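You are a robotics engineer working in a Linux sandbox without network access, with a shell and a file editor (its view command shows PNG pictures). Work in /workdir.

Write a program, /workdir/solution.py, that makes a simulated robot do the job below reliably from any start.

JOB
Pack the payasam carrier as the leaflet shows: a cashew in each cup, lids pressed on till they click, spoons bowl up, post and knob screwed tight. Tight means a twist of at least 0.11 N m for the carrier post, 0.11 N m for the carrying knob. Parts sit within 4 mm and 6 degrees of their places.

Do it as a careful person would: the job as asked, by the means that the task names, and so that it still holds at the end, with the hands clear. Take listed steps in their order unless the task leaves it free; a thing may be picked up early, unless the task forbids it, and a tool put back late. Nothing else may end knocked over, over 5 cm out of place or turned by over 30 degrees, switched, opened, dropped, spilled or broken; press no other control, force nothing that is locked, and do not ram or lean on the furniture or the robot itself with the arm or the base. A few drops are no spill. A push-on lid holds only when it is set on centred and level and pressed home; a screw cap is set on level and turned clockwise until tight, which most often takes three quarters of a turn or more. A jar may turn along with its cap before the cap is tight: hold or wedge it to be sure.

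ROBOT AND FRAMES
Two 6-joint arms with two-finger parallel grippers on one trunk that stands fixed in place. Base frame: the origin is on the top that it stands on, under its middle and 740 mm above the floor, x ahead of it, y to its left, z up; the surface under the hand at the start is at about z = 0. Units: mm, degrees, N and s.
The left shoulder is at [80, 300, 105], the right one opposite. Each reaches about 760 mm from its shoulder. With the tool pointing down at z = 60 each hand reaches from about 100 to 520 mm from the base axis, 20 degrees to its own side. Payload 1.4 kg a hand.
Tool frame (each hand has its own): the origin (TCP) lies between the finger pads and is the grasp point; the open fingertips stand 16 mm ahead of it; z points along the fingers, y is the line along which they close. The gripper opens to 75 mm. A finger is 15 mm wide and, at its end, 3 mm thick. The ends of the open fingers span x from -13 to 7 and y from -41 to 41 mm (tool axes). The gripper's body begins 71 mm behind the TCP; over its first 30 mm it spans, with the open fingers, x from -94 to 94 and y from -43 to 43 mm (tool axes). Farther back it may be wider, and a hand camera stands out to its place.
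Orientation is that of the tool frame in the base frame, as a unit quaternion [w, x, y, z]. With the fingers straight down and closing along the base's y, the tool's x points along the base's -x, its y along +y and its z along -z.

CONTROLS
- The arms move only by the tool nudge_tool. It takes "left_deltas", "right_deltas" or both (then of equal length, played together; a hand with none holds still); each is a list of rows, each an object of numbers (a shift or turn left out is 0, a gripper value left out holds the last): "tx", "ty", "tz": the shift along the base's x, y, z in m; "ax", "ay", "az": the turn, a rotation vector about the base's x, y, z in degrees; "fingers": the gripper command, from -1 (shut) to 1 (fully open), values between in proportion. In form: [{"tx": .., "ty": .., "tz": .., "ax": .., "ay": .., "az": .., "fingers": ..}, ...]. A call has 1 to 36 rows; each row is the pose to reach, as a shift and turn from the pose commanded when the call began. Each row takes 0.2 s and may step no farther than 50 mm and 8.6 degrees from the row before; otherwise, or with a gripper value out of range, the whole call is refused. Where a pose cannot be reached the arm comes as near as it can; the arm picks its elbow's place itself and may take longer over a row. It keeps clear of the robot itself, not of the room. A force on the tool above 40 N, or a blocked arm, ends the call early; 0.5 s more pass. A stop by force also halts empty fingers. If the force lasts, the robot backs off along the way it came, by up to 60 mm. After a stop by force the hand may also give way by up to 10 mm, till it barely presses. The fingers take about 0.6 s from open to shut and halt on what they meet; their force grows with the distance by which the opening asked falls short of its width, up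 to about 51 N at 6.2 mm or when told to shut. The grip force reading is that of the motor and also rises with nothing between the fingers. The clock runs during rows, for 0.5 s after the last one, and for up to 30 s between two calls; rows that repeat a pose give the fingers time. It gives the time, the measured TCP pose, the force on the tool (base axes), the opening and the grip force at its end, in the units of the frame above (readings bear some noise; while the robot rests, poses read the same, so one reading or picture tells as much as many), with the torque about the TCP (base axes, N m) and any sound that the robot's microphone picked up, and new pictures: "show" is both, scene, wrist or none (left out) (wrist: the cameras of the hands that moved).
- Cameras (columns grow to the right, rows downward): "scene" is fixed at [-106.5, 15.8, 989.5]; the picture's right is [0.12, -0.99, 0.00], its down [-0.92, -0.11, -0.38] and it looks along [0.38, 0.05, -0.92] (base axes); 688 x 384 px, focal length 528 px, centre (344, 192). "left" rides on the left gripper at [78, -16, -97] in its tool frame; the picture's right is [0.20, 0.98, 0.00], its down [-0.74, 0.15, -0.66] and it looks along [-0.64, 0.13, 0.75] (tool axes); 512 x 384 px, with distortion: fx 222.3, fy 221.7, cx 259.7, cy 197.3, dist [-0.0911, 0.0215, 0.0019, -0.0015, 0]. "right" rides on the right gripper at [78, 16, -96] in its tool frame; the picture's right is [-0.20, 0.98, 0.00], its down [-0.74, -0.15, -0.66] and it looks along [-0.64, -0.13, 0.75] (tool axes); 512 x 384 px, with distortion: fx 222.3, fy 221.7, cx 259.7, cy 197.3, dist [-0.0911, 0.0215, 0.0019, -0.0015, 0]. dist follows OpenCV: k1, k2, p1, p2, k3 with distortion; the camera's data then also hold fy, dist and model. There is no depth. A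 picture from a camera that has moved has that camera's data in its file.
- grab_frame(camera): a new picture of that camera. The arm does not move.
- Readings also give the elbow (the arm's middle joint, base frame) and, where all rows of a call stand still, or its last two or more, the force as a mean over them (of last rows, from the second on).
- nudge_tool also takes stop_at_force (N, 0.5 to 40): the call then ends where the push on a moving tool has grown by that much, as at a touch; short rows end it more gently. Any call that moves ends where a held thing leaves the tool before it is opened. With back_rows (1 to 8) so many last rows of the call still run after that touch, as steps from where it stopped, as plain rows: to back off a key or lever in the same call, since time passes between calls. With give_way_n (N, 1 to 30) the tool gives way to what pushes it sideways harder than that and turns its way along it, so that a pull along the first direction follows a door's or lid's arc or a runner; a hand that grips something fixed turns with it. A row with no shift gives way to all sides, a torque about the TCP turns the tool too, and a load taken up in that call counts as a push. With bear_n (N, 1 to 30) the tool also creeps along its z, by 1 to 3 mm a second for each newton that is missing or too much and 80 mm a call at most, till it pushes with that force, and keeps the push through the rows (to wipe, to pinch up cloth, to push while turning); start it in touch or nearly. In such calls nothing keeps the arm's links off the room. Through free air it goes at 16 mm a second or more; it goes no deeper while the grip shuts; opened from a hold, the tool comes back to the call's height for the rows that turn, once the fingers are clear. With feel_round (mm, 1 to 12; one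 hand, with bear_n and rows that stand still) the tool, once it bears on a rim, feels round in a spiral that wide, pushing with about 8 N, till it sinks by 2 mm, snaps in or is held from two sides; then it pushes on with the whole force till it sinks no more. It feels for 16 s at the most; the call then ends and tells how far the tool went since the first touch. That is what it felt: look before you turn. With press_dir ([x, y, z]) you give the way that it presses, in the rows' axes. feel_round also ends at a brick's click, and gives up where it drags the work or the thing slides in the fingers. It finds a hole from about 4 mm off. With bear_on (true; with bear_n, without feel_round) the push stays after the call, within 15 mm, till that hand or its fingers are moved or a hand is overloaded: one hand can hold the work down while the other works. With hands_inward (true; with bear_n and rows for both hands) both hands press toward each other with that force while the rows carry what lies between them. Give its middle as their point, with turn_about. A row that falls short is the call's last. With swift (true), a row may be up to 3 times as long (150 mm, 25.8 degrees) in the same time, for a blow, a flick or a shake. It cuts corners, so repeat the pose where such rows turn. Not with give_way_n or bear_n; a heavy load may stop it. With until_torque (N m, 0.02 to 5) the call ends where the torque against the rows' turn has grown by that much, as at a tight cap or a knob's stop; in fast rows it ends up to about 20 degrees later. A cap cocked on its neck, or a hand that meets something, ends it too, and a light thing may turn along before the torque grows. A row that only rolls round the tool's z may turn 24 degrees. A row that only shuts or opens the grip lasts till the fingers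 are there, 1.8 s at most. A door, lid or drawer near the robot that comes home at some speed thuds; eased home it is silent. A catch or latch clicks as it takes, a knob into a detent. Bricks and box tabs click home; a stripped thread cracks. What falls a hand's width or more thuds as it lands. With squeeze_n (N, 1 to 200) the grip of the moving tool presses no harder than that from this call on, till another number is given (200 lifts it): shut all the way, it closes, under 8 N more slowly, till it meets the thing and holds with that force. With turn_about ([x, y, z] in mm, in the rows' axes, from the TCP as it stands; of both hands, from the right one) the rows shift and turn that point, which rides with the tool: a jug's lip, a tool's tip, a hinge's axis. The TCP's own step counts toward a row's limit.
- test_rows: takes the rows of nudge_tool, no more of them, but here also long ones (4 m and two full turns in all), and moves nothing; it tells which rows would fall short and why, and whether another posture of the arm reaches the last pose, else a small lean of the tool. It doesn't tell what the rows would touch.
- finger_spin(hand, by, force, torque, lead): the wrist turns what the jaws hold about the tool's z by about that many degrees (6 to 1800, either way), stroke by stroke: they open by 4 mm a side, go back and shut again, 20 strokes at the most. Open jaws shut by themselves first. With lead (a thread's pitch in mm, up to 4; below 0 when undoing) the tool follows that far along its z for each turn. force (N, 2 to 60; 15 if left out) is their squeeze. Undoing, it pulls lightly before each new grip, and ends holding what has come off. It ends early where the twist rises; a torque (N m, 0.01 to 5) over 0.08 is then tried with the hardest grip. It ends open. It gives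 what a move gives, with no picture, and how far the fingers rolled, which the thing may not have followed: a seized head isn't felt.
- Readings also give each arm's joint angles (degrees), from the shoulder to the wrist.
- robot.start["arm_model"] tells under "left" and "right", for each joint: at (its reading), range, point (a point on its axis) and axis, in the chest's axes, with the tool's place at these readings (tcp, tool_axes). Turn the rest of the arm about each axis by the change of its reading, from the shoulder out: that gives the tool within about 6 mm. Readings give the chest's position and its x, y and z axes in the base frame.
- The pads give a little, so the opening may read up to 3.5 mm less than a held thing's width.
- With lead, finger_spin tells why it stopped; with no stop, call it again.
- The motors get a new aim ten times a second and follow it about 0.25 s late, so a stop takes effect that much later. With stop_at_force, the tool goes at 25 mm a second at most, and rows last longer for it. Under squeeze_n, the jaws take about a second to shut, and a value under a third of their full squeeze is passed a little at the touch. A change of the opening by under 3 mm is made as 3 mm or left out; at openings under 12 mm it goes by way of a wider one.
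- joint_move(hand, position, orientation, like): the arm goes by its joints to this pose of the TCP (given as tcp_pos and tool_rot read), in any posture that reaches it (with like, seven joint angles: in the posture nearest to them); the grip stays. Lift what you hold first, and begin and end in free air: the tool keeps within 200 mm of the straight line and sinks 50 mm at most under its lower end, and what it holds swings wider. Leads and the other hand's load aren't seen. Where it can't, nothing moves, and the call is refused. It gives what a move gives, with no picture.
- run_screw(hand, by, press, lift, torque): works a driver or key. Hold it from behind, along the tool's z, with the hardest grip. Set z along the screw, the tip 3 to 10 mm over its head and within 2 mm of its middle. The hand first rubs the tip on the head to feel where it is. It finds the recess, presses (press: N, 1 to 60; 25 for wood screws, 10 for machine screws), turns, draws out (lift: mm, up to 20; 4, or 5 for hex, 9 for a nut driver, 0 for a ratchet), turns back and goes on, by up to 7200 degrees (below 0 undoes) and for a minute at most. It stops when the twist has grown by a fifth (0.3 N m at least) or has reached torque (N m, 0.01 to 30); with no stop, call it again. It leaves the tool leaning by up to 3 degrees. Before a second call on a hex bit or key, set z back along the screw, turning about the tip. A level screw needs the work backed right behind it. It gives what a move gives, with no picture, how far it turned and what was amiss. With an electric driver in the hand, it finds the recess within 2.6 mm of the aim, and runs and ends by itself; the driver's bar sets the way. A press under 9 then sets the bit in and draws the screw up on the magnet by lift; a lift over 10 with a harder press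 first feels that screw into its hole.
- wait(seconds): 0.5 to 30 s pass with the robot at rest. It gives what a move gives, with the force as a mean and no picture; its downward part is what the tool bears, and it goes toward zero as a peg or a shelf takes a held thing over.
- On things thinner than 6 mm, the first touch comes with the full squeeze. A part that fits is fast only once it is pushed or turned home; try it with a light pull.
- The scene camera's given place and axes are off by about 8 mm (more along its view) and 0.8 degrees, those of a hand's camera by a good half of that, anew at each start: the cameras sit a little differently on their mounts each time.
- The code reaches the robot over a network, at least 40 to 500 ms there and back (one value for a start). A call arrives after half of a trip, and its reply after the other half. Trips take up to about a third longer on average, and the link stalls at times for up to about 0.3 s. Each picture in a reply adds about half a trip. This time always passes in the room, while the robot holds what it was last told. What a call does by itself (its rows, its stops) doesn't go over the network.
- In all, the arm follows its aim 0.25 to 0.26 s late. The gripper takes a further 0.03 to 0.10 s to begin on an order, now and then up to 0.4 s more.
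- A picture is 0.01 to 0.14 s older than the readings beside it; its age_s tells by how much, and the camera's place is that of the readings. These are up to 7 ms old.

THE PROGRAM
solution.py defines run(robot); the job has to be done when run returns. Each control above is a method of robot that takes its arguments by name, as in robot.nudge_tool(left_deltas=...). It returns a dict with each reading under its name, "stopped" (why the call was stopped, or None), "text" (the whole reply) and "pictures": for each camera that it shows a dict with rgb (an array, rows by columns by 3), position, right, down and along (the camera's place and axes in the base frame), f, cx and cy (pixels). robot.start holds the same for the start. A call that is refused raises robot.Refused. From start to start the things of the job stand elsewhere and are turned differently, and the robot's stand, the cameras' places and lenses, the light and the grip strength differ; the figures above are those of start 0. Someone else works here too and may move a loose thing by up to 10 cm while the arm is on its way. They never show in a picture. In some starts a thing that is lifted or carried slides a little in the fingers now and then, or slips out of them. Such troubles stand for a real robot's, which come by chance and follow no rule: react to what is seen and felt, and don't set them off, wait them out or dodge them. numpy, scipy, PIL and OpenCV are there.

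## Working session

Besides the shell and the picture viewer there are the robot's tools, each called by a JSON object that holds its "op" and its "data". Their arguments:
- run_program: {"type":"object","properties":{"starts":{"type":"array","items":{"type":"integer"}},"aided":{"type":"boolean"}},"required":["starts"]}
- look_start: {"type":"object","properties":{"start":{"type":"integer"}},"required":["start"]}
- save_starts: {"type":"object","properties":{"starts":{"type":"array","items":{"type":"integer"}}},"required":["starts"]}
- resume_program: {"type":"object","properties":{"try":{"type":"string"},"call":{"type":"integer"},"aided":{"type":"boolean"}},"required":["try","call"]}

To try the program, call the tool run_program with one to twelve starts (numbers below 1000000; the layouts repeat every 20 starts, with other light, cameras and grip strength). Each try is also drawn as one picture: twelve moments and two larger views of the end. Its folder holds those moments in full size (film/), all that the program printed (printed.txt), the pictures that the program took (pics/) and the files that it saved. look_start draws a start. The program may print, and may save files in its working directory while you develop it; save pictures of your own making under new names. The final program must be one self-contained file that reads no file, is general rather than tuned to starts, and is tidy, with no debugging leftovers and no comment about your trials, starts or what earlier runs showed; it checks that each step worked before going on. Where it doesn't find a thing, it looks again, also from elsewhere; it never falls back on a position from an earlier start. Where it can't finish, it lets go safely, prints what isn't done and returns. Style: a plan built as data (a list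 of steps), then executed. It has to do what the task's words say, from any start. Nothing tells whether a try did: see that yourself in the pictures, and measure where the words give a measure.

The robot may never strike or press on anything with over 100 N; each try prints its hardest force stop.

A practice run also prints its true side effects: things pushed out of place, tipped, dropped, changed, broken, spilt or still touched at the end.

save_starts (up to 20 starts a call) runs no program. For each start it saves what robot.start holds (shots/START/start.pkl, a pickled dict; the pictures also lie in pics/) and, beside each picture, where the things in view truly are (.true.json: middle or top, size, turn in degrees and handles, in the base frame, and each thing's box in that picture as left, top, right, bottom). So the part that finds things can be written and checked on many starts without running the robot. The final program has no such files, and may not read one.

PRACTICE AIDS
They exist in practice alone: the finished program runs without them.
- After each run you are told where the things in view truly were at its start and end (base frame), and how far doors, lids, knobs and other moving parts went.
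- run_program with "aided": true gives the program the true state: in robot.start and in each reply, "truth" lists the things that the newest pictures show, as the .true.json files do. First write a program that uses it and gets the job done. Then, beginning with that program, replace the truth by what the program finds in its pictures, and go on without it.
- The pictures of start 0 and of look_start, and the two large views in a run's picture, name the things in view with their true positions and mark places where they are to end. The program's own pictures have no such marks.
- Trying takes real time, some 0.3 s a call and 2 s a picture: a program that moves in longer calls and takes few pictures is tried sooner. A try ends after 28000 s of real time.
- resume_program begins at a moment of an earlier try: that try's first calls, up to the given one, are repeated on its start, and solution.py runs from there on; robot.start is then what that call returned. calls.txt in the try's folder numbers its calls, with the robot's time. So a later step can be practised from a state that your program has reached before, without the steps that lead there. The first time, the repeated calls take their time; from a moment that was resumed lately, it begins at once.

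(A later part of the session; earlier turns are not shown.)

```bash
cd /workdir; wc -l src/*.py; cat src/e_job.py
```

```text
   299 src/a_geo.py
   233 src/b_see.py
   259 src/c_arm.py
   322 src/d_room.py
   792 src/e_job.py
   102 src/z_dev.py
  2007 total


# --------------------------------------------------------------------- job

TILTS = np.arange(-30, 46, 5.)
SWEEP = ((190, -60), (200, 80), (210, 220), (210, 360), (210, 490), (300, 430), (300, 280), (300, 130))
SWEEP_VARIANTS = ((0, 0, 10), (25, 50, -25), (-20, -60, 10), (30, -20, -5))
LOOSE_KINDS = (PLATE, CUP, LID, KNOB, WASHER, POST, SPOON, CASHEW)
NUDGED = resting(5, 0.1, 3)
DITHER = ((0, 0), (0, 0), (1.5, 0), (-1.5, 0), (0, 1.5), (0, -1.5), (3, 0), (-3, 0))
PITCH, TIGHT = 1.25, 0.18
ARMS_APART, FORK, CLAMP = 115, 9, 25
ATTEMPTS = 10


@dataclass
class Seat:
    """Where a part is set: its pose on a parent, and how far above that its foot meets the mouth."""
    parent: Body
    local: np.ndarray
    depth: float = 0
    play: float = 2

    def pose(self):
        return self.parent.pose() @ self.local if self.parent else self.local

    def offset(self, body):
        return apply(inv(self.pose()), body.place())

    def holds(self, body, sunk=0.):
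        """Whether a part sits here, this far below where it was set."""
        offset = apply(inv(self.pose()), body.middle()) - body.kind.shape.middle + sunk * UP
        if body.kind is CASHEW:
            return norm(offset[:2]) < 16 and abs(offset[2]) < 9
        local = inv(self.pose()) @ body.pose()
        if body.kind is SPOON:
            return norm(apply(local, BOWL * UP)[:2]) < 6.5 and abs(offset[2]) < 3
        return norm(offset[:2]) < 3.8 and abs(offset[2]) < 3 and lean(local) < 5.5


@dataclass
class Grasp:
    """A way to move a part: the arm, its tilt, its yaws on the part and at the seat, how far off the part's
    middle it closes, and how much wider than the part it opens."""
    cost: float
    body: Body = None
    arm: Arm = None
    tilt: float = 0
    take: float = 0
    leave: float = 0
    shift: np.ndarray = None
    spare: float = 0

    def opening(self):
        return jaws(self.body.kind, self.take, self.spare)

    def tool(self, height=0.):
        return frame(self.shift + height * UP) @ self.body.pose() @ gripping(self.body.kind, self.take, self.tilt)


def cheapest(grasps):
    """The best of some grasps that the robot allows."""
    ranked = sorted(grasps, key=lambda grasp: grasp.cost)[:150]
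    return next((grasp for grasp in ranked if grasp.arm.allows(grasp.tool(), grasp.opening())), Grasp(np.inf))


def jaws(kind, yaw, spare):
    """How wide the fingers open for a part."""
    if kind is CASHEW:
        return np.hypot(17 * np.cos(yaw * RAD), 25 * np.sin(yaw * RAD)) + spare
    return kind.width + spare + 0 * yaw


def gripping(kind, yaw, tilt):
    """The tool's pose in the frame of a part that it grips, with the fingers' lowest corner on the part."""
    axes, edge = pointing(yaw, tilt), np.interp(tilt, (-23, 0, 15, 45), (-7, 0, 0, 4))
    height = kind.tips + np.maximum((4 - edge) * np.sin(tilt * RAD), -(8 + edge) * np.sin(tilt * RAD))
    return frame(np.multiply.outer(height, UP) - axes @ TIP - axes[..., 0] * np.expand_dims(edge, -1), axes)


def slipping(body):
    """The doubt about a held part that may have slid or swung in the fingers."""
    shift = lever(body.local[:3, 3] - TIP + 5 * UP)
    return shift @ spread(2, 0.3, 3, 1, 6, 2) @ shift.T


def settling(body):
    """The doubt about a part that was let go and may have dropped or tipped a little."""
    if body.kind is CASHEW:
        return spread(4, 4, 2, 4, 4, 15)
    return spread(1.8, 0.6, 0.2, 2, 4, 2) if body.kind is SPOON else spread(2, 2, 2.5, 4, 4, 4)


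class Job:
    def __init__(self, robot):
        self.room = Room(robot)
        self.arms, self.packed, self.done = self.room.arms, {}, []
        self.tried, self.undo = [], None

    # ---- finding things

    def park(self, arm):
        place = np.array([210, 400 * arm.side, 180])
        if norm(arm.place() - place) > 30:
            self.room.travel(arm, frame(place, pointing(20 * arm.side, 12)), pace=40)

    def call(self, arm):
        """Makes room for this arm."""
        self.park(self.room.other(arm))

    def nearest(self, place):
        return min(self.arms, key=lambda arm: norm(place - arm.chain.points[0]))

    def inspect(self, arm, place, back, height, yaw, tilt=15, doubts=None):
        """Looks at a place from above, turned by yaw from the arm's own heading."""
        yaw += arm.heading(place)
        return self.room.view(arm, place * [1, 1, 0] + spin(yaw) @ (-back, 0, height), yaw, tilt, doubts)

    def find_carrier(self, arm):
        room = self.room
        middle = room.carrier.place()[1] if room.carrier else 0
        for y, z in ((60, 190), (-60, 190), (160, 190), (0, 210), (-130, 180), (250, 190)):
            shot = room.view(arm, (190, middle + y * arm.side, z), -20 * arm.side, 10)
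            if room.sees_carrier(shot) or room.catch_carrier(shot):
                return
        raise Trouble('the carrier was not found')

    def calibrate(self, arm):
        """Has a camera see the carrier from several sides."""
        room, seen = self.room, 0
        self.call(arm)
        self.find_carrier(arm)
        for back, height, yaw, tilt in ((60, 190, 0, 15), (15, 140, 45, 25), (15, 140, -45, 25)) * 3:
            shot = self.inspect(arm, room.carrier.place(), back, height, yaw, tilt)
            seen = seen + 1 if shot.shows(room.carrier) else int(room.catch_carrier(shot))
            if seen == 3:
                return
        raise Trouble(f'the {arm.name} camera cannot follow the carrier')

    def sweep(self, arm, ahead, aside, tilt):
        """Pictures of this arm's half of the table."""
        self.call(arm)
        return [self.room.view(arm, (x + ahead, (y + aside) * arm.side, 175), -25 * arm.side * (y < 100), tilt)
                for x, y in SWEEP]

    def notice(self, shots):
        """Adds the things that are still missing and that these shots show."""
        room = self.room
        for kind in LOOSE_KINDS:
            missing = kind.count - len(room.all(kind))
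            if not missing:
                continue
            cov = spread(4, 3, 0.5, 2, 3, 1) if kind is SPOON else resting(3.5, 0.2, 15 * (kind is CASHEW))
            found = [(score, room.backing(kind, pose, cov, shots), pose)
                     for score, pose in room.search(kind, shots, missing + 1) if score > 0.09]
            for score, support, pose in sorted(found, key=lambda f: -f[0] * f[1])[:missing]:
                if support > kind.clear and score * support > 0.04:
                    room.add(kind, pose, cov)
                    say('NOTICED', kind.name, pose[:3, 3].round(), round(score, 2), round(support, 2))
                    if kind is SPOON and all(norm(b.place() - pose[:3, 3]) > 20 for b in room.all(STAND)):
                        room.add(STAND, frame(pose[:3, 3] - (3, 0, 0)), resting(3))

    def survey(self):
        room, shots = self.room, []
        for arm in self.arms:
            seen = 0
            for yaw, opening in ((25, 75), (25, 50), (10, 62), (40, 75), (0, 55), (30, 65)):
                if seen < 3:
                    room.travel(arm, frame((270, 260 * arm.side, 230), pointing(-yaw * arm.side, 45)), opening, 40)
                    arm.grip(opening)
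                    seen += room.see_fingers(arm)
            self.park(arm)
        for arm in self.arms:
            self.calibrate(arm)
            shots += self.sweep(arm, *SWEEP_VARIANTS[0])
        room.find_trays(shots)
        self.notice(shots)
        self.hunt(lambda: [k for k in LOOSE_KINDS if k is not CASHEW and len(room.all(k)) < k.count], 2)
        far = np.median([b.place()[0] for b in room.all(SPOON)] or room.carrier.place()[0] + 100)
        room.leaflet = np.array([far + 45, room.carrier.place()[1], 0])

    def hunt(self, wanted, rounds):
        """Sweeps the table from other viewpoints for as long as some kinds are wanted."""
        for variant in (SWEEP_VARIANTS[1:] + SWEEP_VARIANTS[:1])[:rounds]:
            for arm in self.arms[::1 if {CUP, CASHEW} & set(wanted()) else -1]:
                if wanted():
                    self.notice(self.sweep(arm, *variant))

    def loose(self, kind):
        return [body for body in self.room.all(kind) if body not in self.packed.values()]

    def seek(self, place):
        """Looks round a place from three sides for whatever is missing."""
        arm = self.nearest(place)
        self.call(arm)
        far = norm((place - arm.chain.points[0])[:2]) > 230
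        self.notice([self.inspect(arm, place, 50 if far else -50, 175, yaw, 10 if far else -20) for yaw in (-40, 0, 40)])

    def keep_carrier(self):
        """Finds the carrier again if it is no longer seen where it was."""
        if self.room.carrier.misses > 1:
            arm = self.nearest(self.room.carrier.place())
            self.call(arm)
            self.find_carrier(arm)

    def take_stock(self, kind):
        """Forgets what is no longer seen, and searches until a loose thing of this kind is known."""
        room = self.room
        self.keep_carrier()
        for body in [b for k in LOOSE_KINDS if k is kind or k is not SPOON for b in self.loose(k) if b.misses > 2]:
            say('LOST', body.kind.name, body.place().round())
            room.bodies.remove(body)
            self.seek(body.place())
        self.hunt(lambda: [] if self.loose(kind) else [kind], 4)
        if not self.loose(kind):
            raise Trouble(f'no {kind.name} was found')

    # ---- choosing grasps

    def elbow_room(self, arm, body, tools, yaws, spare, inside=None):
        """How far the open hand stays from other things at each of these poses, and the shut one from the rims."""
        opened, shut = (hand_cloud(arm, jaws(body.kind, yaws, wider)) for wider in (spare - 1, min(spare, 0)))
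        clear = self.room.clearance(tools, opened, [body, inside])
        return np.minimum(clear, self.room.clearance(tools, shut, self.room.bodies)) if body.kind.low else clear

    def costs(self, arm, body, pose, yaws, rise, spare, inside=None):
        """What it costs to open and shut the hand round a part at this pose, for each yaw and tilt."""
        room = self.room
        yaw, tilt = (grid.ravel() for grid in np.meshgrid(yaws, TILTS, indexing='ij'))
        tools = pose @ gripping(body.kind, yaw, tilt)
        margin = arm.postures(np.array([tools, raised(tools, rise)]))[1].reshape(2, -1).min(0)
        fits = margin > 2
        cost, tools = np.full(len(tools), np.inf), tools[fits]
        if fits.any():
            points = apply(tools, hand_cloud(arm, jaws(body.kind, yaw[fits], spare)))
            clear = self.elbow_room(arm, body, tools, yaw[fits], spare, inside)
            cramped = np.max([keep - norm((points - each.chain.points[0])[..., :2], axis=2).min(1)
                              for each, keep in ((arm, 85), (room.other(arm), 140))], 0)
            aside = wrapped(bearing(tools[:, :3, 1]) - 90 - arm.heading(pose[:3, 3]))
            cost[fits] = (np.maximum(9 - margin[fits], 0) ** 2 / 8 + np.maximum(8 - clear, 0) ** 2 / 4
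                          + np.maximum(cramped / 10, 0) ** 2 + (aside / 60) ** 2
                          + np.where((clear < 0) | (cramped > 42), np.inf, 0))
        return cost.reshape(len(yaws), -1)

    def grasps(self, body, start, seat):
        """The ways for either arm to move a part from a pose to a seat; those like one that failed cost more."""
        kind, found, around = body.kind, [], np.arange(0, 360, 10.)
        takes = np.array(kind.sides, float) if kind.sides else around
        leaves, headings = takes if kind is SPOON else around, takes + bearing(start[:3, 0])
        gap, away = self.room.nearest_rim(start[:3, 3])
        fits = [(0 * away, kind.spare)]
        if kind.low and gap < kind.width / 2 + 23:
            fits = [(run * away, spare) for run in (0, 3, 6) for spare in {kind.spare, 10}]
        for arm in self.arms:
            leaving = self.costs(arm, body, seat.pose(), leaves, seat.depth + 10, 11,
                                 seat.parent if kind is CASHEW else None)
            liking = ((TILTS - 12) / 13) ** 2 + 2 * body.misses + sum(
                0.5 + 3 * np.exp(-(wrapped(headings[:, None] - heading) / 30) ** 2 - ((TILTS - grasp.tilt) / 20) ** 2)
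                for grasp, place, heading in self.tried if grasp.arm is arm and norm(place - start[:3, 3]) < 25)
            for shift, spare in fits:
                along, across, _ = abs(np.transpose(shift @ spin(headings))[..., None])
                cost = self.costs(arm, body, frame(shift) @ start, takes, 42 if kind is SPOON else 15, spare)
                cost += liking + leaving.min(0) + (along / 3) ** 2 + (5 * across / spare) ** 2 + (kind.spare - spare) / 3
                cost += (kind is CASHEW) * np.sin(takes[:, None] * RAD) ** 2 * (1 + along)
                cost += np.where((across < spare / 2 - 1) & (along < (7 if kind is CASHEW else 4)), 0, np.inf)
                found += [Grasp(cost[i, k], body, arm, TILTS[k], takes[i], leaves[leaving[:, k].argmin()], shift, spare)
                          for i, k in np.argwhere(cost < np.inf)]
        return found

    def clear_spot(self, body):
        """The seat on the table, between the arms, that has most room round it."""
        room = self.room
        spots = np.array([(x, y, 0.) for x in range(150, 261, 20) for y in range(-100, 101, 20)])
        x, y, _, radius = room.obstacles([body]).T
        room_left = (np.hypot(spots[:, :1] - x, spots[:, 1:2] - y) - radius).min(1) - body.kind.shape.radius
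        spot = spots[np.argmax(np.minimum(room_left, 40) - 0.05 * norm(spots - (200, 0, 0), axis=1))]
        return Seat(None, frame(spot + room.floor(spot) * UP))

    def spare_seat(self, body):
        """Where a part can be left for a while: a spoon in a free tube, anything else on the table."""
        if body.kind is not SPOON:
            return self.clear_spot(body)
        seats = [self.seat(step) for step in PLAN if step.kind is SPOON and step not in self.packed]
        return min(seats, key=lambda seat: seat.pose()[1, 3])

    def route(self, kind, seat):
        """How to move a loose part, and where to: its seat, or a stop where it is taken anew."""
        bodies = self.loose(kind)
        bodies = [body for body in bodies if self.room.aboard(body)] or bodies
        direct = cheapest(grasp for body in bodies for grasp in self.grasps(body, body.pose(), seat))
        routes = [(direct.cost, direct, seat)]
        for body in bodies if direct.cost > 7 else ():
            stop = self.spare_seat(body)
            if norm(stop.offset(body)) > 15:
                first = cheapest(self.grasps(body, body.pose(), stop))
                onward = min((grasp.cost for grasp in self.grasps(body, stop.pose(), seat)), default=np.inf)
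                routes.append((first.cost + onward + 5, first, stop))
        return min(routes, key=lambda route: route[0])
< truncated lines 307-492 >
...  if body.kind is SPOON:
                if seat.offset(body)[2] < mouth - 3.5 and norm(seat.offset(body)[:2]) < 7:
                    self.prop(grasp, seat)
                    return helper
                continue
            for push in (3, 6):
                if 1.2 < seat.offset(body)[2] < mouth - 2.5 and lean(body.pose()) < 10:
                    self.lower(grasp, seat, -push, pace=4)
                    self.watch(arm, helper)
                    say('  second', seat.offset(body).round(1), round(lean(body.pose()), 1), arm.force)
            if seat.holds(body):
                return helper
        raise Trouble(f'the {body.kind.name} does not go in')

    def set_down(self, grasp, seat):
        """Stands the held part on the table."""
        arm = grasp.arm
        self.room.travel(arm, self.carrying(grasp, seat, 25), pace=25)
        self.watch(arm)
        arm.drive(arm.reaching(self.carrying(grasp, seat, 12)), 8)
        arm.settle(self.carrying(grasp, seat, 9), 2, arm.held.local[:3, 3])
        self.lower(grasp, seat, -2)

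    def bring(self, grasp, seat):
        """Puts the held part on a seat and returns a shot of it there."""
        body = grasp.arm.held
        helper = self.insert(grasp, seat) if seat.parent else self.set_down(grasp, seat)
        shot = self.let_go(grasp.arm, seat)
        if helper and body.kind is SPOON:
            self.room.look(helper, {body: settling(body)})
        return shot

    def prop(self, grasp, seat):
        """Stands a spoon flat against that wall of its tube which its bowl weighs to, so that it stays upright."""
        arm, body, goal = grasp.arm, grasp.arm.held, seat.pose()
        bowl = apply(body.local, BOWL * UP)

        def foot_first(height):
            pose = self.carrying(grasp, seat, height, (TUBE_PLAY + 2.5, 0))
            return twisted(pose, np.r_[0, 0, 0, -1.7 * goal[:3, 1]], apply(pose, body.local[:3, 3]))

        self.lower(grasp, seat, 18, pace=4)
        arm.drive(arm.reaching(np.array([foot_first(12), foot_first(5)])), 3)
        arm.settle(foot_first(4), 1.2, bowl)
        say('  slid', seat.offset(body).round(1), round(lean(body.pose()), 1), arm.force)
        for height in (0.5, -2.5):
            arm.drive(arm.reaching(foot_first(height)), 3, pressing=True)
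        say('  down', seat.offset(body).round(1), (apply(inv(seat.pose()), apply(arm.pose(), bowl))).round(1), arm.force)
        gap = apply(goal, (TUBE_PLAY + 2.5, 0, 0)) - apply(arm.pose(), bowl)
        arm.settle(frame(gap * [1, 1, 0]) @ arm.pose(), 0.6, bowl)
        say('  canted', seat.offset(body).round(1), (apply(inv(seat.pose()), apply(arm.pose(), bowl))).round(1), arm.force)
        if seat.offset(body)[2] > 15:
            raise Trouble('the spoon sticks in its tube')

    def let_go(self, arm, seat):
        body, arm.held = arm.held, None
        arm.drive(arm.joints)
        pose = body.pose()
        arm.grip(min(body.kind.width + (16 if body.kind is SPOON else 10), FULL_OPENING))
        place = apply(seat.pose(), (TUBE_PLAY, 0, 0) if body.kind is SPOON else seat.offset(body) / 2)
        body.attach(seat.parent, frame(place, righting(pose[:3, 2]) @ pose[:3, :3]), settling(body) / 4)
        return self.withdraw(arm, body)

    def withdraw(self, arm, body):
        arm.rise(body.kind.shape.height - body.kind.tips + 15)
        return self.room.look(arm, {body: settling(body)})

    def confirm(self, arm, shot, body, seat, sunk=0.):
        """Raises if a part is seen to be out of its seat, or missed there; in doubt it is looked at from other sides."""
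        for yaw in (30, -30, 0, None):
            say('  placed', seat.offset(body).round(1), apply(inv(seat.pose()) @ body.pose(), BOWL * UP)[:2].round(1) if body.kind is SPOON else '', round(lean(body.pose()), 1), shot.fits.get(body) and round(shot.fits[body].support, 2))
            if shot.shows(body) and seat.holds(body, sunk):
                return
            if yaw is not None:
                self.call(arm)
                shot = self.inspect(arm, body.place(), 25, max(150, body.middle()[2] + 70), yaw, 5, {body: settling(body)})
        if body.kind is not CASHEW and (body.misses > 2 or not seat.holds(body, sunk)):
            raise Trouble(f'the {body.kind.name} does not sit right')

    def home(self, body):
        """The seat that a loose part can be put back on, if any."""
        if body.kind not in (SPOON, CASHEW) and not self.room.aboard(body):
            return Seat(None, frame(body.place(), spin(bearing(body.pose()[:3, 0]))))

    def set_aside(self, anywhere):
        """Frees the hand of a part that could not be placed, where it lay or, failing that, on a spare seat."""
        grasp, home = self.undo
        arm, body, self.undo = grasp.arm, grasp.body, (grasp, None)
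        self.call(arm)
        seat = home or (self.clear_spot if anywhere else self.spare_seat)(body)
        yaw = grasp.take if home or seat.parent else arm.heading(seat.pose()[:3, 3])
        self.bring(Grasp(0, body, arm, grasp.tilt, yaw, yaw), seat)

    def move(self, kind, seat):
        """Brings a loose part to a seat, handing it over on the way if that is easier."""
        for _ in range(4):
            self.take_stock(kind)
            cost, grasp, stop = self.route(kind, seat)
            if kind is CASHEW and cost > 20 and self.shove(grasp.body or self.loose(kind)[0]):
                continue
            if cost == np.inf:
                raise Trouble(f'no arm can bring a {kind.name} there')
            body = grasp.body
            say('ROUTE', kind.name, body.place().round(), stop.pose()[:3, 3].round(), round(grasp.cost, 1), grasp.arm.name, grasp.tilt, round(wrapped(grasp.take + bearing(body.pose()[:3, 0]))), grasp.leave, grasp.shift.round(), 'direct' if stop is seat else 'relay')
            self.undo = grasp, self.home(body)
            self.take(grasp)
            say('  width', grasp.arm.width)
            shot = self.bring(grasp, stop)
            if stop is seat:
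                self.confirm(grasp.arm, shot, body, seat)
                return body
        raise Trouble(f'the {kind.name} did not get to its seat')

    def recover(self, anywhere=False):
        """After a mishap, sets down what is still held and gets both hands free."""
        for arm in self.arms:
            body = arm.held
            if body:
                arm.grip(0)
            if self.holding(arm):
                arm.rise(15)
                self.set_aside(anywhere)
                continue
            if body:
                arm.held = None
                body.attach(None, frame(body.place() * [1, 1, 0]), NUDGED)
                body.misses = 3
            arm.grip(min(arm.width + 12, FULL_OPENING))
            arm.rise(np.clip(150 - arm.place()[2], 0, 45))

    # ---- fastening

    def best_swing(self, body):
        """The arm, tilt and yaws that give the widest stroke round a part."""
        found = []
        for arm in self.arms:
            yaws = arm.heading(body.place()) + np.arange(100, -101, -5.)
            costs = self.costs(arm, body, frame(body.place()), yaws, 5, body.kind.spare)
            costs -= ((yaws - yaws[20]) / 60)[:, None] ** 2
            for tilt, cost in zip(TILTS, costs.T):
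                blocked = np.r_[-1, np.flatnonzero(cost > 2), len(yaws)]
                k = np.diff(blocked).argmax()
                span = yaws[blocked[k] + 1:blocked[k + 1]][:35]
                found.append((len(span) - abs(tilt - 3) / 5, arm, tilt, span))
        return max(found, key=lambda swing: swing[0])[1:]

    def stroke(self, arm, body, yaws, around):
        """Grips a part and turns it through these yaws; returns how far it got and whether it resisted."""
        room, kind = self.room, body.kind
        arm.drive(arm.reaching(around(np.linspace(self.yaw(arm, yaws), yaws[0], len(yaws)))), 12)
        room.look(arm)
        arm.settle(around(yaws[0]), 1.6, TIP)
        self.shut(arm, body)
        turns = (yaws[1:] - yaws[0])[:, None] * [0, 0, PITCH / 360, 0, 0, 1]
        path = arm.reaching(np.array([twisted(arm.pose(), twist, body.place()) for twist in turns]))
        limit = dict(bear_n=6, press_dir=[0, 0, -1], until_torque=TIGHT) if yaws[1] < yaws[0] else {}
        resisted = 'torque' in (arm.drive(path, **limit)['stopped'] or '')
        turned = yaws[0] - self.yaw(arm, yaws)
        arm.grip(kind.width + 14)
        body.local[2, 3] -= turned / 360 * PITCH
        room.belief.loosen(body, spread(0.1, 0.1, 0.4, 0.1, 0.1, 0))
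        room.belief.loosen(room.carrier, resting(0.6, 0, 0.5))
        room.look(arm, {room.carrier: resting(3, 0.1, 15)})
        return turned, resisted

    def yaw(self, arm, near):
        return wrapped(bearing(arm.pose()[:3, 1]) - 90 - np.mean(near)) + np.mean(near)

    def screw(self, body, seat, sink):
        """Turns a part clockwise, stroke by stroke, until it is down and resists."""
        room, kind = self.room, body.kind
        arm, tilt, yaws = self.best_swing(body)
        say('SWING', arm.name, tilt, round(yaws[0]), round(yaws[-1]))

        def around(yaw):
            return frame(body.place()) @ gripping(kind, yaw, tilt + 0 * yaw)

        self.call(arm)
        room.travel(arm, raised(around(yaws[0]), kind.shape.height - kind.tips + 15), kind.width + 16)
        if not room.sees_carrier(room.look(arm, {room.carrier: NUDGED})):
            room.carrier.misses += 2
            raise Trouble('the carrier is not where it was')
        arm.drive(arm.reaching(raised(around(yaws[0]), np.array([20, 10, 2]))), 8)
        total, stops = 0, 0
        while stops < 2 and total < sink / PITCH * 360 + 900:
            turned, resisted = self.stroke(arm, body, yaws, around)
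            total, stops = total + max(turned, 20), stops + 1 if resisted else 0
            say('  stroke', round(turned), resisted, seat.offset(body).round(2), round(lean(body.pose()), 1), arm.torque, room.carrier.place().round(1), round(bearing(room.carrier.pose()[:3, 0]), 1))
        if seat.offset(body)[2] > 2.5 - sink:
            for _ in range(int(min(total, 900) / np.ptp(yaws)) + 1):
                self.stroke(arm, body, yaws[::-1], around)
            self.withdraw(arm, body)
            raise Misfit(f'the {kind.name} does not run down its thread')
        self.confirm(arm, self.withdraw(arm, body), body, seat, sink)

    def press(self, body, seat, sink):
        """Presses a lid home with the shut fingertips, harder and harder until it clicks."""
        room, arm = self.room, self.nearest(body.place())
        top = apply(body.pose(), (0, 0, body.kind.shape.height))
        axes = np.array([pointing(arm.heading(top) + yaw, tilt)
                         for tilt in TILTS[TILTS >= 0] for yaw in (0, 20, -20, 40, -40)])
        poses = frame(top - axes @ TIP, axes)
        clear = room.clearance(poses, hand_cloud(arm, 0), [body, seat.parent])
        pose = poses[np.argmax((arm.postures(raised(poses, 15))[1] > 6) & (clear > 8))]

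        def aim(height):
            return frame(apply(body.pose(), (body.kind.shape.height + height) * UP) - top) @ pose

        self.call(arm)
        room.travel(arm, aim(25), 30)
        if not room.sees_carrier(room.look(arm, {room.carrier: NUDGED})):
            room.carrier.misses += 2
            raise Trouble('the carrier is not where it was')
        arm.drive(arm.reaching(aim(6)), 8, 0)
        arm.grip(0, squeeze_n=25)
        arm.settle(aim(3), 1.2, TIP)
        for force in (12, 18, 24, 30, 30):
            arm.command([arm.joints + arm.lag] * 12, bear_n=force, press_dir=[0, 0, -1])
            say('  press', force, (apply(arm.pose(), TIP) - top).round(1), arm.force)
            if arm.clicked:
                break
        arm.rise(25)
        arm.grip(FULL_OPENING)
        if not arm.clicked:
            room.look(arm, {body: settling(body)})
            raise Misfit('the lid does not click')
        body.attach(seat.parent, raised(seat.pose(), -sink), spread(*[0.3] * 6))

    # ---- steps

    def seat(self, step):
        parent = self.packed[step.on] if step.on else self.room.carrier
        return Seat(parent, frame(step.at), step.depth, step.play)

    def do(self, step):
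        seat = self.seat(step)
        if step not in self.packed:
            self.packed[step] = self.move(step.kind, seat)
        if step.fasten:
            self.keep_carrier()
            step.fasten(self, self.packed[step], seat, step.sink)
        self.done.append(step)

    def attempt(self, step):
        """Does a step, beginning it anew after each mishap; returns whether it got done."""
        self.tried = []
        for mishaps in range(ATTEMPTS):
            try:
                if mishaps:
                    self.recover()
                self.do(step)
                return True
            except (Trouble, self.room.robot.Refused) as trouble:
                say('TROUBLE', trouble)
                print(f'{step.text}: {trouble}')
                if isinstance(trouble, Misfit):
                    self.packed.pop(step, None)
        return False

    def leave(self):
        """Lets go safely and takes both hands away."""
        for tidy, how in ((self.recover, False), (self.recover, True), *((self.park, arm) for arm in self.arms)):
            try:
                tidy(how)
            except (Trouble, self.room.robot.Refused) as trouble:
                print(trouble)


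@dataclass(frozen=True)
class Step:
    """One part to pack: where it is set, on the carrier or on an earlier step's part, and what then fastens it."""
    text: str
    kind: Kind
    at: tuple
    depth: float
    play: float = 0.6
    on: 'Step' = None
    fasten: object = None
    sink: float = 0


THE_POST = Step('post screwed on the stud', POST, (0, 0, DECK + 5.4), 5.6, fasten=Job.screw, sink=4.8)
THE_CUPS = [Step(f'cup {n} in its ring', CUP, (*ring, DECK + 1), RING_TOP - DECK - 1, 1.0)
            for n, ring in enumerate(RINGS, 1)]
PLAN = [
    THE_POST,
    *THE_CUPS,
    *(Step(f'cashew in cup {n}', CASHEW, (0, 0, 44), 0, 2.5, cup) for n, cup in enumerate(THE_CUPS, 1)),
    *(Step(f'lid pressed on cup {n}', LID, (0, 0, 46.8), 7.8, 0.7, cup, Job.press, 1.2)
      for n, cup in enumerate(THE_CUPS, 1)),
    Step('keeper plate on the post', PLATE, (0, 0, 60.2), 31.8, on=THE_POST),
    Step('washer on the post', WASHER, (0, 0, 71.8), 20.2, on=THE_POST),
    Step('knob screwed on the post', KNOB, (0, 0, 86.8), 5.4, on=THE_POST, fasten=Job.screw, sink=6.6),
    *(Step(f'spoon in tube {n}', SPOON, (*tube, DECK + 0.5), TUBE_TOP - DECK, 0.8) for n, tube in enumerate(TUBES, 1)),
]


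def run(robot):
    job = Job(robot)
    try:
        job.survey()
        for step in PLAN:
            if not job.attempt(step):
                break
    except (Trouble, robot.Refused) as trouble:
        print(trouble)
    job.leave()
    missing = [step.text for step in PLAN if step not in job.done]
    print('Not done: ' + '; '.join(missing) if missing else 'The carrier is packed.')
```

```bash
cd /workdir; cat src/a_geo.py
```

```text
"""Pack the payasam carrier as its leaflet shows.

Every part is found and followed in the hand cameras by fitting its outline.
One Kalman filter holds the parts' poses together with the arms' own errors,
so a hand is always steered relative to what its camera has just seen.
Lengths are in mm, angles in degrees; a twist is a shift and a rotation vector.
"""
from dataclasses import dataclass

import cv2
import numpy as np
from numpy.linalg import inv, norm, solve
from scipy.spatial.distance import cdist
from scipy.spatial.transform import Rotation

RAD = np.pi / 180
UP = np.array([0., 0., 1.])


class Trouble(Exception):
    """A step did not work out."""


class Misfit(Trouble):
    """A part that was set on would not fasten, and has to be set on anew."""


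# ---------------------------------------------------------------- geometry

def turn(vector):
    return Rotation.from_rotvec(np.asarray(vector, float) * RAD).as_matrix()


def spin(degrees):
    return turn(np.multiply.outer(degrees, UP))


def angles(matrix):
    return Rotation.from_matrix(matrix).as_rotvec() / RAD


def frame(place=(0, 0, 0), axes=np.eye(3)):
    place = np.asarray(place, float)
    pose = np.zeros(np.broadcast_shapes(place.shape[:-1], axes.shape[:-2]) + (4, 4))
    pose[..., :3, :3], pose[..., :3, 3], pose[..., 3, 3] = axes, place, 1
    return pose


def apply(pose, points):
    points = np.asarray(points, float)
    if pose.ndim == 2:
        return points @ pose[:3, :3].T + pose[:3, 3]
    return points @ pose[:, :3, :3].transpose(0, 2, 1) + pose[:, None, :3, 3]


def raised(pose, height):
    return frame(np.multiply.outer(height, UP)) @ pose


def twisted(pose, twist, about=None):
    about = pose[:3, 3] if about is None else about
    return frame(about + twist[:3], turn(twist[3:])) @ frame(-about) @ pose


def between(start, end):
    """The twist, about the start's origin, that leads from one pose to another."""
    rotation = end[..., :3, :3] @ start[..., :3, :3].swapaxes(-1, -2)
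    return np.concatenate([end[..., :3, 3] - start[..., :3, 3], angles(rotation)], -1)


def lever(offset):
    """Restates a twist about a point that lies this far away."""
    matrix = np.eye(6)
    matrix[:3, 3:] = np.cross(np.eye(3), offset).T * RAD
    return matrix


def spread(*sigma):
    return np.diag(np.square(np.array(sigma, float)))


def unit(vectors):
    return vectors / (norm(vectors, axis=-1, keepdims=True) + 1e-12)


def bearing(vector):
    return np.arctan2(vector[..., 1], vector[..., 0]) / RAD


def wrapped(degrees, period=360):
    return (degrees + period / 2) % period - period / 2


def pointing(yaw, tilt):
    """Tool axes: fingers down, leant forward by tilt, then turned by yaw."""
    return spin(yaw) @ turn(np.multiply.outer(tilt, [0, -1, 0])) @ np.diag([-1., 1, -1])


def righting(axis, most=180):
    """The least rotation that brings this axis upright, or as much of it as is allowed."""
    return turn(unit(np.cross(axis, UP)) * min(np.arccos(np.clip(axis[2], -1, 1)) / RAD, most))


def lean(pose):
    return np.arccos(np.clip(pose[2, 2], -1, 1)) / RAD


# ------------------------------------------------------------------ shapes

class Lathe:
    """A round solid, given by (radius, height) from its foot round to its top."""

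    def __init__(self, profile, at=(0, 0), smooth=()):
        self.profile, self.at = np.array(profile, float), np.array([*at, 0.])
        self.corners = [i for i, (r, _) in enumerate(profile) if r > 0 and i not in smooth]
        self.runs = np.diff(self.profile, axis=0)
        self.normals = unit(self.runs[:, ::-1] * [1, -1])
        self.bands = np.c_[np.tile(at, (len(self.runs), 1)), self.profile[:-1], self.runs]

    def outline(self, eye, step):
        """Points of its corners and silhouette, their tangents and outward normals."""
        eye, found = eye - self.at, []
        for i in self.corners:
            r, z = self.profile[i]
            a = np.linspace(0, 2 * np.pi, max(10, int(2 * np.pi * r / step)), endpoint=False)
            out = np.c_[np.cos(a), np.sin(a), 0 * a]
            nr, nz = unit(self.normals[max(i - 1, 0):i + 1].sum(0))
            found.append((r * out + z * UP, np.cross(UP, out), nr * out + nz * UP))
        for start, run, (nr, nz) in zip(self.profile, self.runs, self.normals):
            graze = (nr * start[0] + nz * (start[1] - eye[2])) / (nr * norm(eye[:2]) + 1e-9)
            count = int(norm(run) / step + 0.3)
            if nr < 0.3 or abs(graze) >= 1 or not count:
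                continue
            r, z = (start + np.outer((np.arange(count) + 0.5) / count, run)).T[..., None]
            for a in bearing(eye) * RAD + np.arccos(graze) * np.array([-1, 1]):
                out = np.tile([np.cos(a), np.sin(a), 0], (count, 1))
                found.append((r * out + z * UP, unit(run[0] * out + run[1] * UP), nr * out + nz * UP))
        points, tangents, normals = map(np.vstack, zip(*found))
        return points + self.at, tangents, normals


class Wire:
    """A line through (x, y, z, radius) knots: a bent rod, or the rounded edge of a blade round this inner point."""
    bands = np.zeros((0, 6))

    def __init__(self, knots, inner=None):
        self.knots, self.inner = np.array(knots, float), inner
        self.run = np.r_[0, np.cumsum(norm(np.diff(self.knots[:, :3], axis=0), axis=1))]

    def outline(self, eye, step):
        count = max(3, int(self.run[-1] / step))
        along = (np.arange(count) + 0.5) / count * self.run[-1]
        ends = [np.stack([np.interp(along + d, self.run, c) for c in self.knots.T], 1) for d in (-0.3, 0.3)]
        side = unit(np.cross(ends[1][:, :3] - ends[0][:, :3], eye - ends[0][:, :3]))
        signs = (-1, 1) if self.inner is None else [np.sign((side * (ends[0][:, :3] - self.inner)).sum(1))[:, None]]
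        a, b = (np.vstack([end[:, :3] + s * side * end[:, 3:] for s in signs]) for end in ends)
        return (a + b) / 2, unit(b - a), unit(eye - a)


class Beads(Wire):
    """A plump solid, made of overlapping balls (x, y, z, radius)."""

    def outline(self, eye, step):
        centres, radii = self.knots[:, :3], self.knots[:, 3]
        ray = unit(centres.mean(0) - eye)
        side = unit(np.cross(ray, (0.1, 0, 1)))
        around = np.transpose(arc(0, 360, int(8 * radii.max() / step) + 8))[:-1] @ [side, np.cross(ray, side)]
        points = (centres[:, None] + radii[:, None, None] * around).reshape(-1, 3)
        free = (norm(np.cross(points[:, None] - centres, ray), axis=2) > radii - 0.01).all(1)
        normals = np.tile(around, (len(radii), 1))[free]
        return points[free], np.cross(ray, normals), normals


class Shape:
    def __init__(self, *pieces):
        self.pieces = pieces
        self.bands = np.vstack([piece.bands for piece in pieces])
        self.cloud = self.outline(np.array([300., 200, 100]), 5)[0]
        low, high = self.cloud.min(0), self.cloud.max(0)
        self.radius, self.height = norm(self.cloud[:, :2], axis=1).max(), high[2]
        self.middle = np.array([0, 0, (low[2] + high[2]) / 2])
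        self.size = norm(self.cloud - self.middle, axis=1).max()

    def outline(self, eye, step):
        return [np.vstack(x) for x in zip(*(piece.outline(eye, step) for piece in self.pieces))]

    def hides(self, points, eye):
        """Which points lie behind one of its conical bands, seen from the eye."""
        cx, cy, r0, z0, dr, dz = self.bands.T
        dz = np.where(dz == 0, 1e-3, dz)
        (x, y, z), (u, v, w) = points.T[..., None], (eye - points).T[..., None]
        x, y, r, s = x - cx, y - cy, r0 + dr / dz * (z - z0), dr / dz * w
        a, b, c = u * u + v * v - s * s, x * u + y * v - r * s, x * x + y * y - r * r
        with np.errstate(all='ignore'):
            t = (np.multiply.outer([-1, 1], np.sqrt(b * b - a * c)) - b) / a
            part = (z + t * w - z0) / dz
        return ((t > 0) & (t < 1) & (part >= 0) & (part <= 1)).any((0, 2))


def arc(start, end, count):
    a = np.linspace(start, end, count) * RAD
    return np.cos(a), np.sin(a)


def patch(radius, low, high):
    """A spiral of points on which a thing's colour is sampled."""
    return np.c_[np.transpose(arc(0, 1510, 12)) * np.linspace(0.6, 1, 12)[:, None] * radius,
                 np.linspace(low, high, 12)]


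# Colours as (log red/green, log green/blue, log brightness): the mean and its spread.
STEEL = (0, 0.02, 0), (0.13, 0.14, 1.2)
MIRROR = (0, 0.04, 0), (0.22, 0.18, 1.0)
PAYASAM = (0.4, 0.85, 0), (0.13, 0.3, 1.0)
NUT = (0.14, 0.46, 0.6), (0.1, 0.15, 0.6)
ORANGE = (0.56, 0.8, 0.5), (0.17, 0.33, 0.8)
CREAM = (0.02, 0.03, 0.55), (0.12, 0.14, 0.6)
BLACK = (0.03, 0.03, -1.2), (0.17, 0.17, 0.7)

DECK = 6.2
RINGS = [(x, y) for x in (40.15, -40.15) for y in (40.15, -40.15)]
TUBES = [(78, 0), (0, 78), (-78, 0), (0, -78)]
RING_TOP, TUBE_TOP, STUD_TOP = 18.7, 43.4, 17.2
TUBE_PLAY, BOWL = 2.5, 87.6
TRAY_FLOOR, TRAY_RIM = 4.0, 12.0


@dataclass(eq=False)
class Kind:
    """A kind of thing: how it looks and how it is gripped."""
    name: str
    shape: Shape
    count: int = 1
    patch: np.ndarray = None
    tint: tuple = STEEL
    yaws: tuple = (0,)      # the turns at which it is looked for
    clear: float = 0.3      # the support above which a fit of its outline is believed
    tips: float = 1.3       # how high above its foot the fingertips take it
    width: float = 0
    give: float = 6         # how much less than its width the shut fingers may read
    squeeze: float = 25
    spare: float = 15       # how much wider than it the fingers open
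    sides: tuple = ()       # the hand's yaws that suit it; any, if it is round

    @property
    def low(self):
        """Whether the fingertips take it close above what it stands on."""
        return self.tips < 5


CARRIER = Kind(
    'carrier',
    Shape(Lathe([(95.8, 0), (95.8, DECK), (0, DECK)], smooth=[0]),
          Lathe([(3.6, DECK), (3.6, STUD_TOP), (0, STUD_TOP)]),
          *(Lathe([(24, DECK + 0.1), (24.7, RING_TOP), (22.8, DECK + 0.1)], at) for at in RINGS),
          *(Lathe([(7.3, DECK + 0.1), (7.3, TUBE_TOP), (6.8, TUBE_TOP), (6.8, DECK)], at, [2, 3]) for at in TUBES)),
    patch=patch(90, 6, 6), yaws=range(0, 90, 15))
POST = Kind(
    'post', Shape(Lathe([(8.75, 0), (8.75, 60.6), (3.7, 60.6), (3.7, 90.5), (2.9, 92), (0, 92)], smooth=[3])),
    patch=patch(3, 10, 55), tint=MIRROR, clear=0.22, tips=32, width=17.5, squeeze=50)
CUP = Kind(
    'cup', Shape(Lathe([(21.4, 0), (25.8, 52.9), (26.1, 54.6), (24, 54.6), (24.5, 39.6), (0, 39.6)], smooth=[1])),
    count=4, patch=patch(10, 48, 48), tint=PAYASAM, tips=34, width=51)
CASHEW = Kind(
    'cashew',
    Shape(Beads([(8.4 * c, 8.4 * s - 4.5, 4.5, 4.55 - 1.6 * c ** 6) for c, s in zip(*arc(12, 168, 13))])),
    count=4, patch=np.c_[np.transpose(arc(25, 155, 6)) * 8.4 - (0, 4.5), [5.5] * 6], tint=NUT,
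    yaws=range(0, 360, 30), clear=0.24, width=23, give=16, squeeze=6, spare=10)
LID = Kind(
    'lid', Shape(Lathe([(28.7, 0), (28.7, 11.8), (0, 11.8)])),
    count=4, patch=patch(22, 12, 12), tint=ORANGE, tips=1.8, width=57.5, squeeze=30)
PLATE = Kind(
    'plate', Shape(Lathe([(47.3, 0), (47.3, 4), (10, 1.6), (10, 11.6), (4.3, 11.6), (4.3, 0)], smooth=[0, 5])),
    patch=patch(40, 2, 2), tips=3.2, width=20, squeeze=40)
WASHER = Kind(
    'washer', Shape(Lathe([(11, 0), (11, 7.8), (4, 7.8), (4, 0)], smooth=[3])),
    patch=patch(8.5, 7, 7), tint=CREAM, width=22, give=7, squeeze=5)
KNOB = Kind(
    'knob', Shape(Lathe([(12.3, 0), (9.7, 18.9), (16.4, 25.7), (16.4, 36.8), (0, 40)], smooth=[1])),
    patch=patch(9, 15, 36), tint=BLACK, clear=0.24, tips=22, width=35, squeeze=30)
SPOON = Kind(
    'spoon',
    Shape(Wire([(-1.5, 9 * c, BOWL + 15.4 * s, 1) for c, s in zip(*arc(-74, 254, 28))], (-1.5, 0, BOWL)),
          *(Wire([(0, s * y, z, 1) for y, z in ((1.4, 71), (2.4, 45), (2.9, 25), (2.9, 8), (2.6, 1))], (0, 0, 25))
            for s in (-1, 1)),
          *(Wire([(0, -y, 1, 1), (0, y, 1, 1)], (0, 0, 25)) for y in (2, 2.5, 3))),
    count=4, patch=patch(2, 78, 96), tint=MIRROR, clear=0.22, tips=77, width=20, squeeze=20, sides=(0,))
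STAND = Kind('stand', Shape(Lathe([(7.1, 0), (7.1, 35), (6, 35), (6, 0)], smooth=[2, 3])))

# The right hand as seen by its camera; the left one is its mirror image.
CAMERA_MOUNT = frame((78.2, 16.1, -97.2), Rotation.from_matrix(
    [[-0.2033, -0.7383, -0.6431], [0.9791, -0.1533, -0.1336], [0, -0.6568, 0.7541]]).as_matrix())
FINGER_EDGES = (
    [(-65.9, 3.3, -55), (-5.8, -0.3, 12.6), (6.2, 0.3, 13.8), (6.2, 2.8, 13.8),
     (6.75, 7.5, -13.9), (6.5, 25.2, -55.7), (6.5, 25.2, -60)],
    [(-56.5, -2.4, -45), (-5.8, 0.3, 12.6), (6.2, -0.3, 13.8), (6.2, -2.8, 13.8),
     (7.2, -6.8, -14.1), (6.5, -22.85, -50.7), (5.1, -24.25, -66)])
FULL_OPENING = 75.0
TIP = np.array([2., 0, 15])
```

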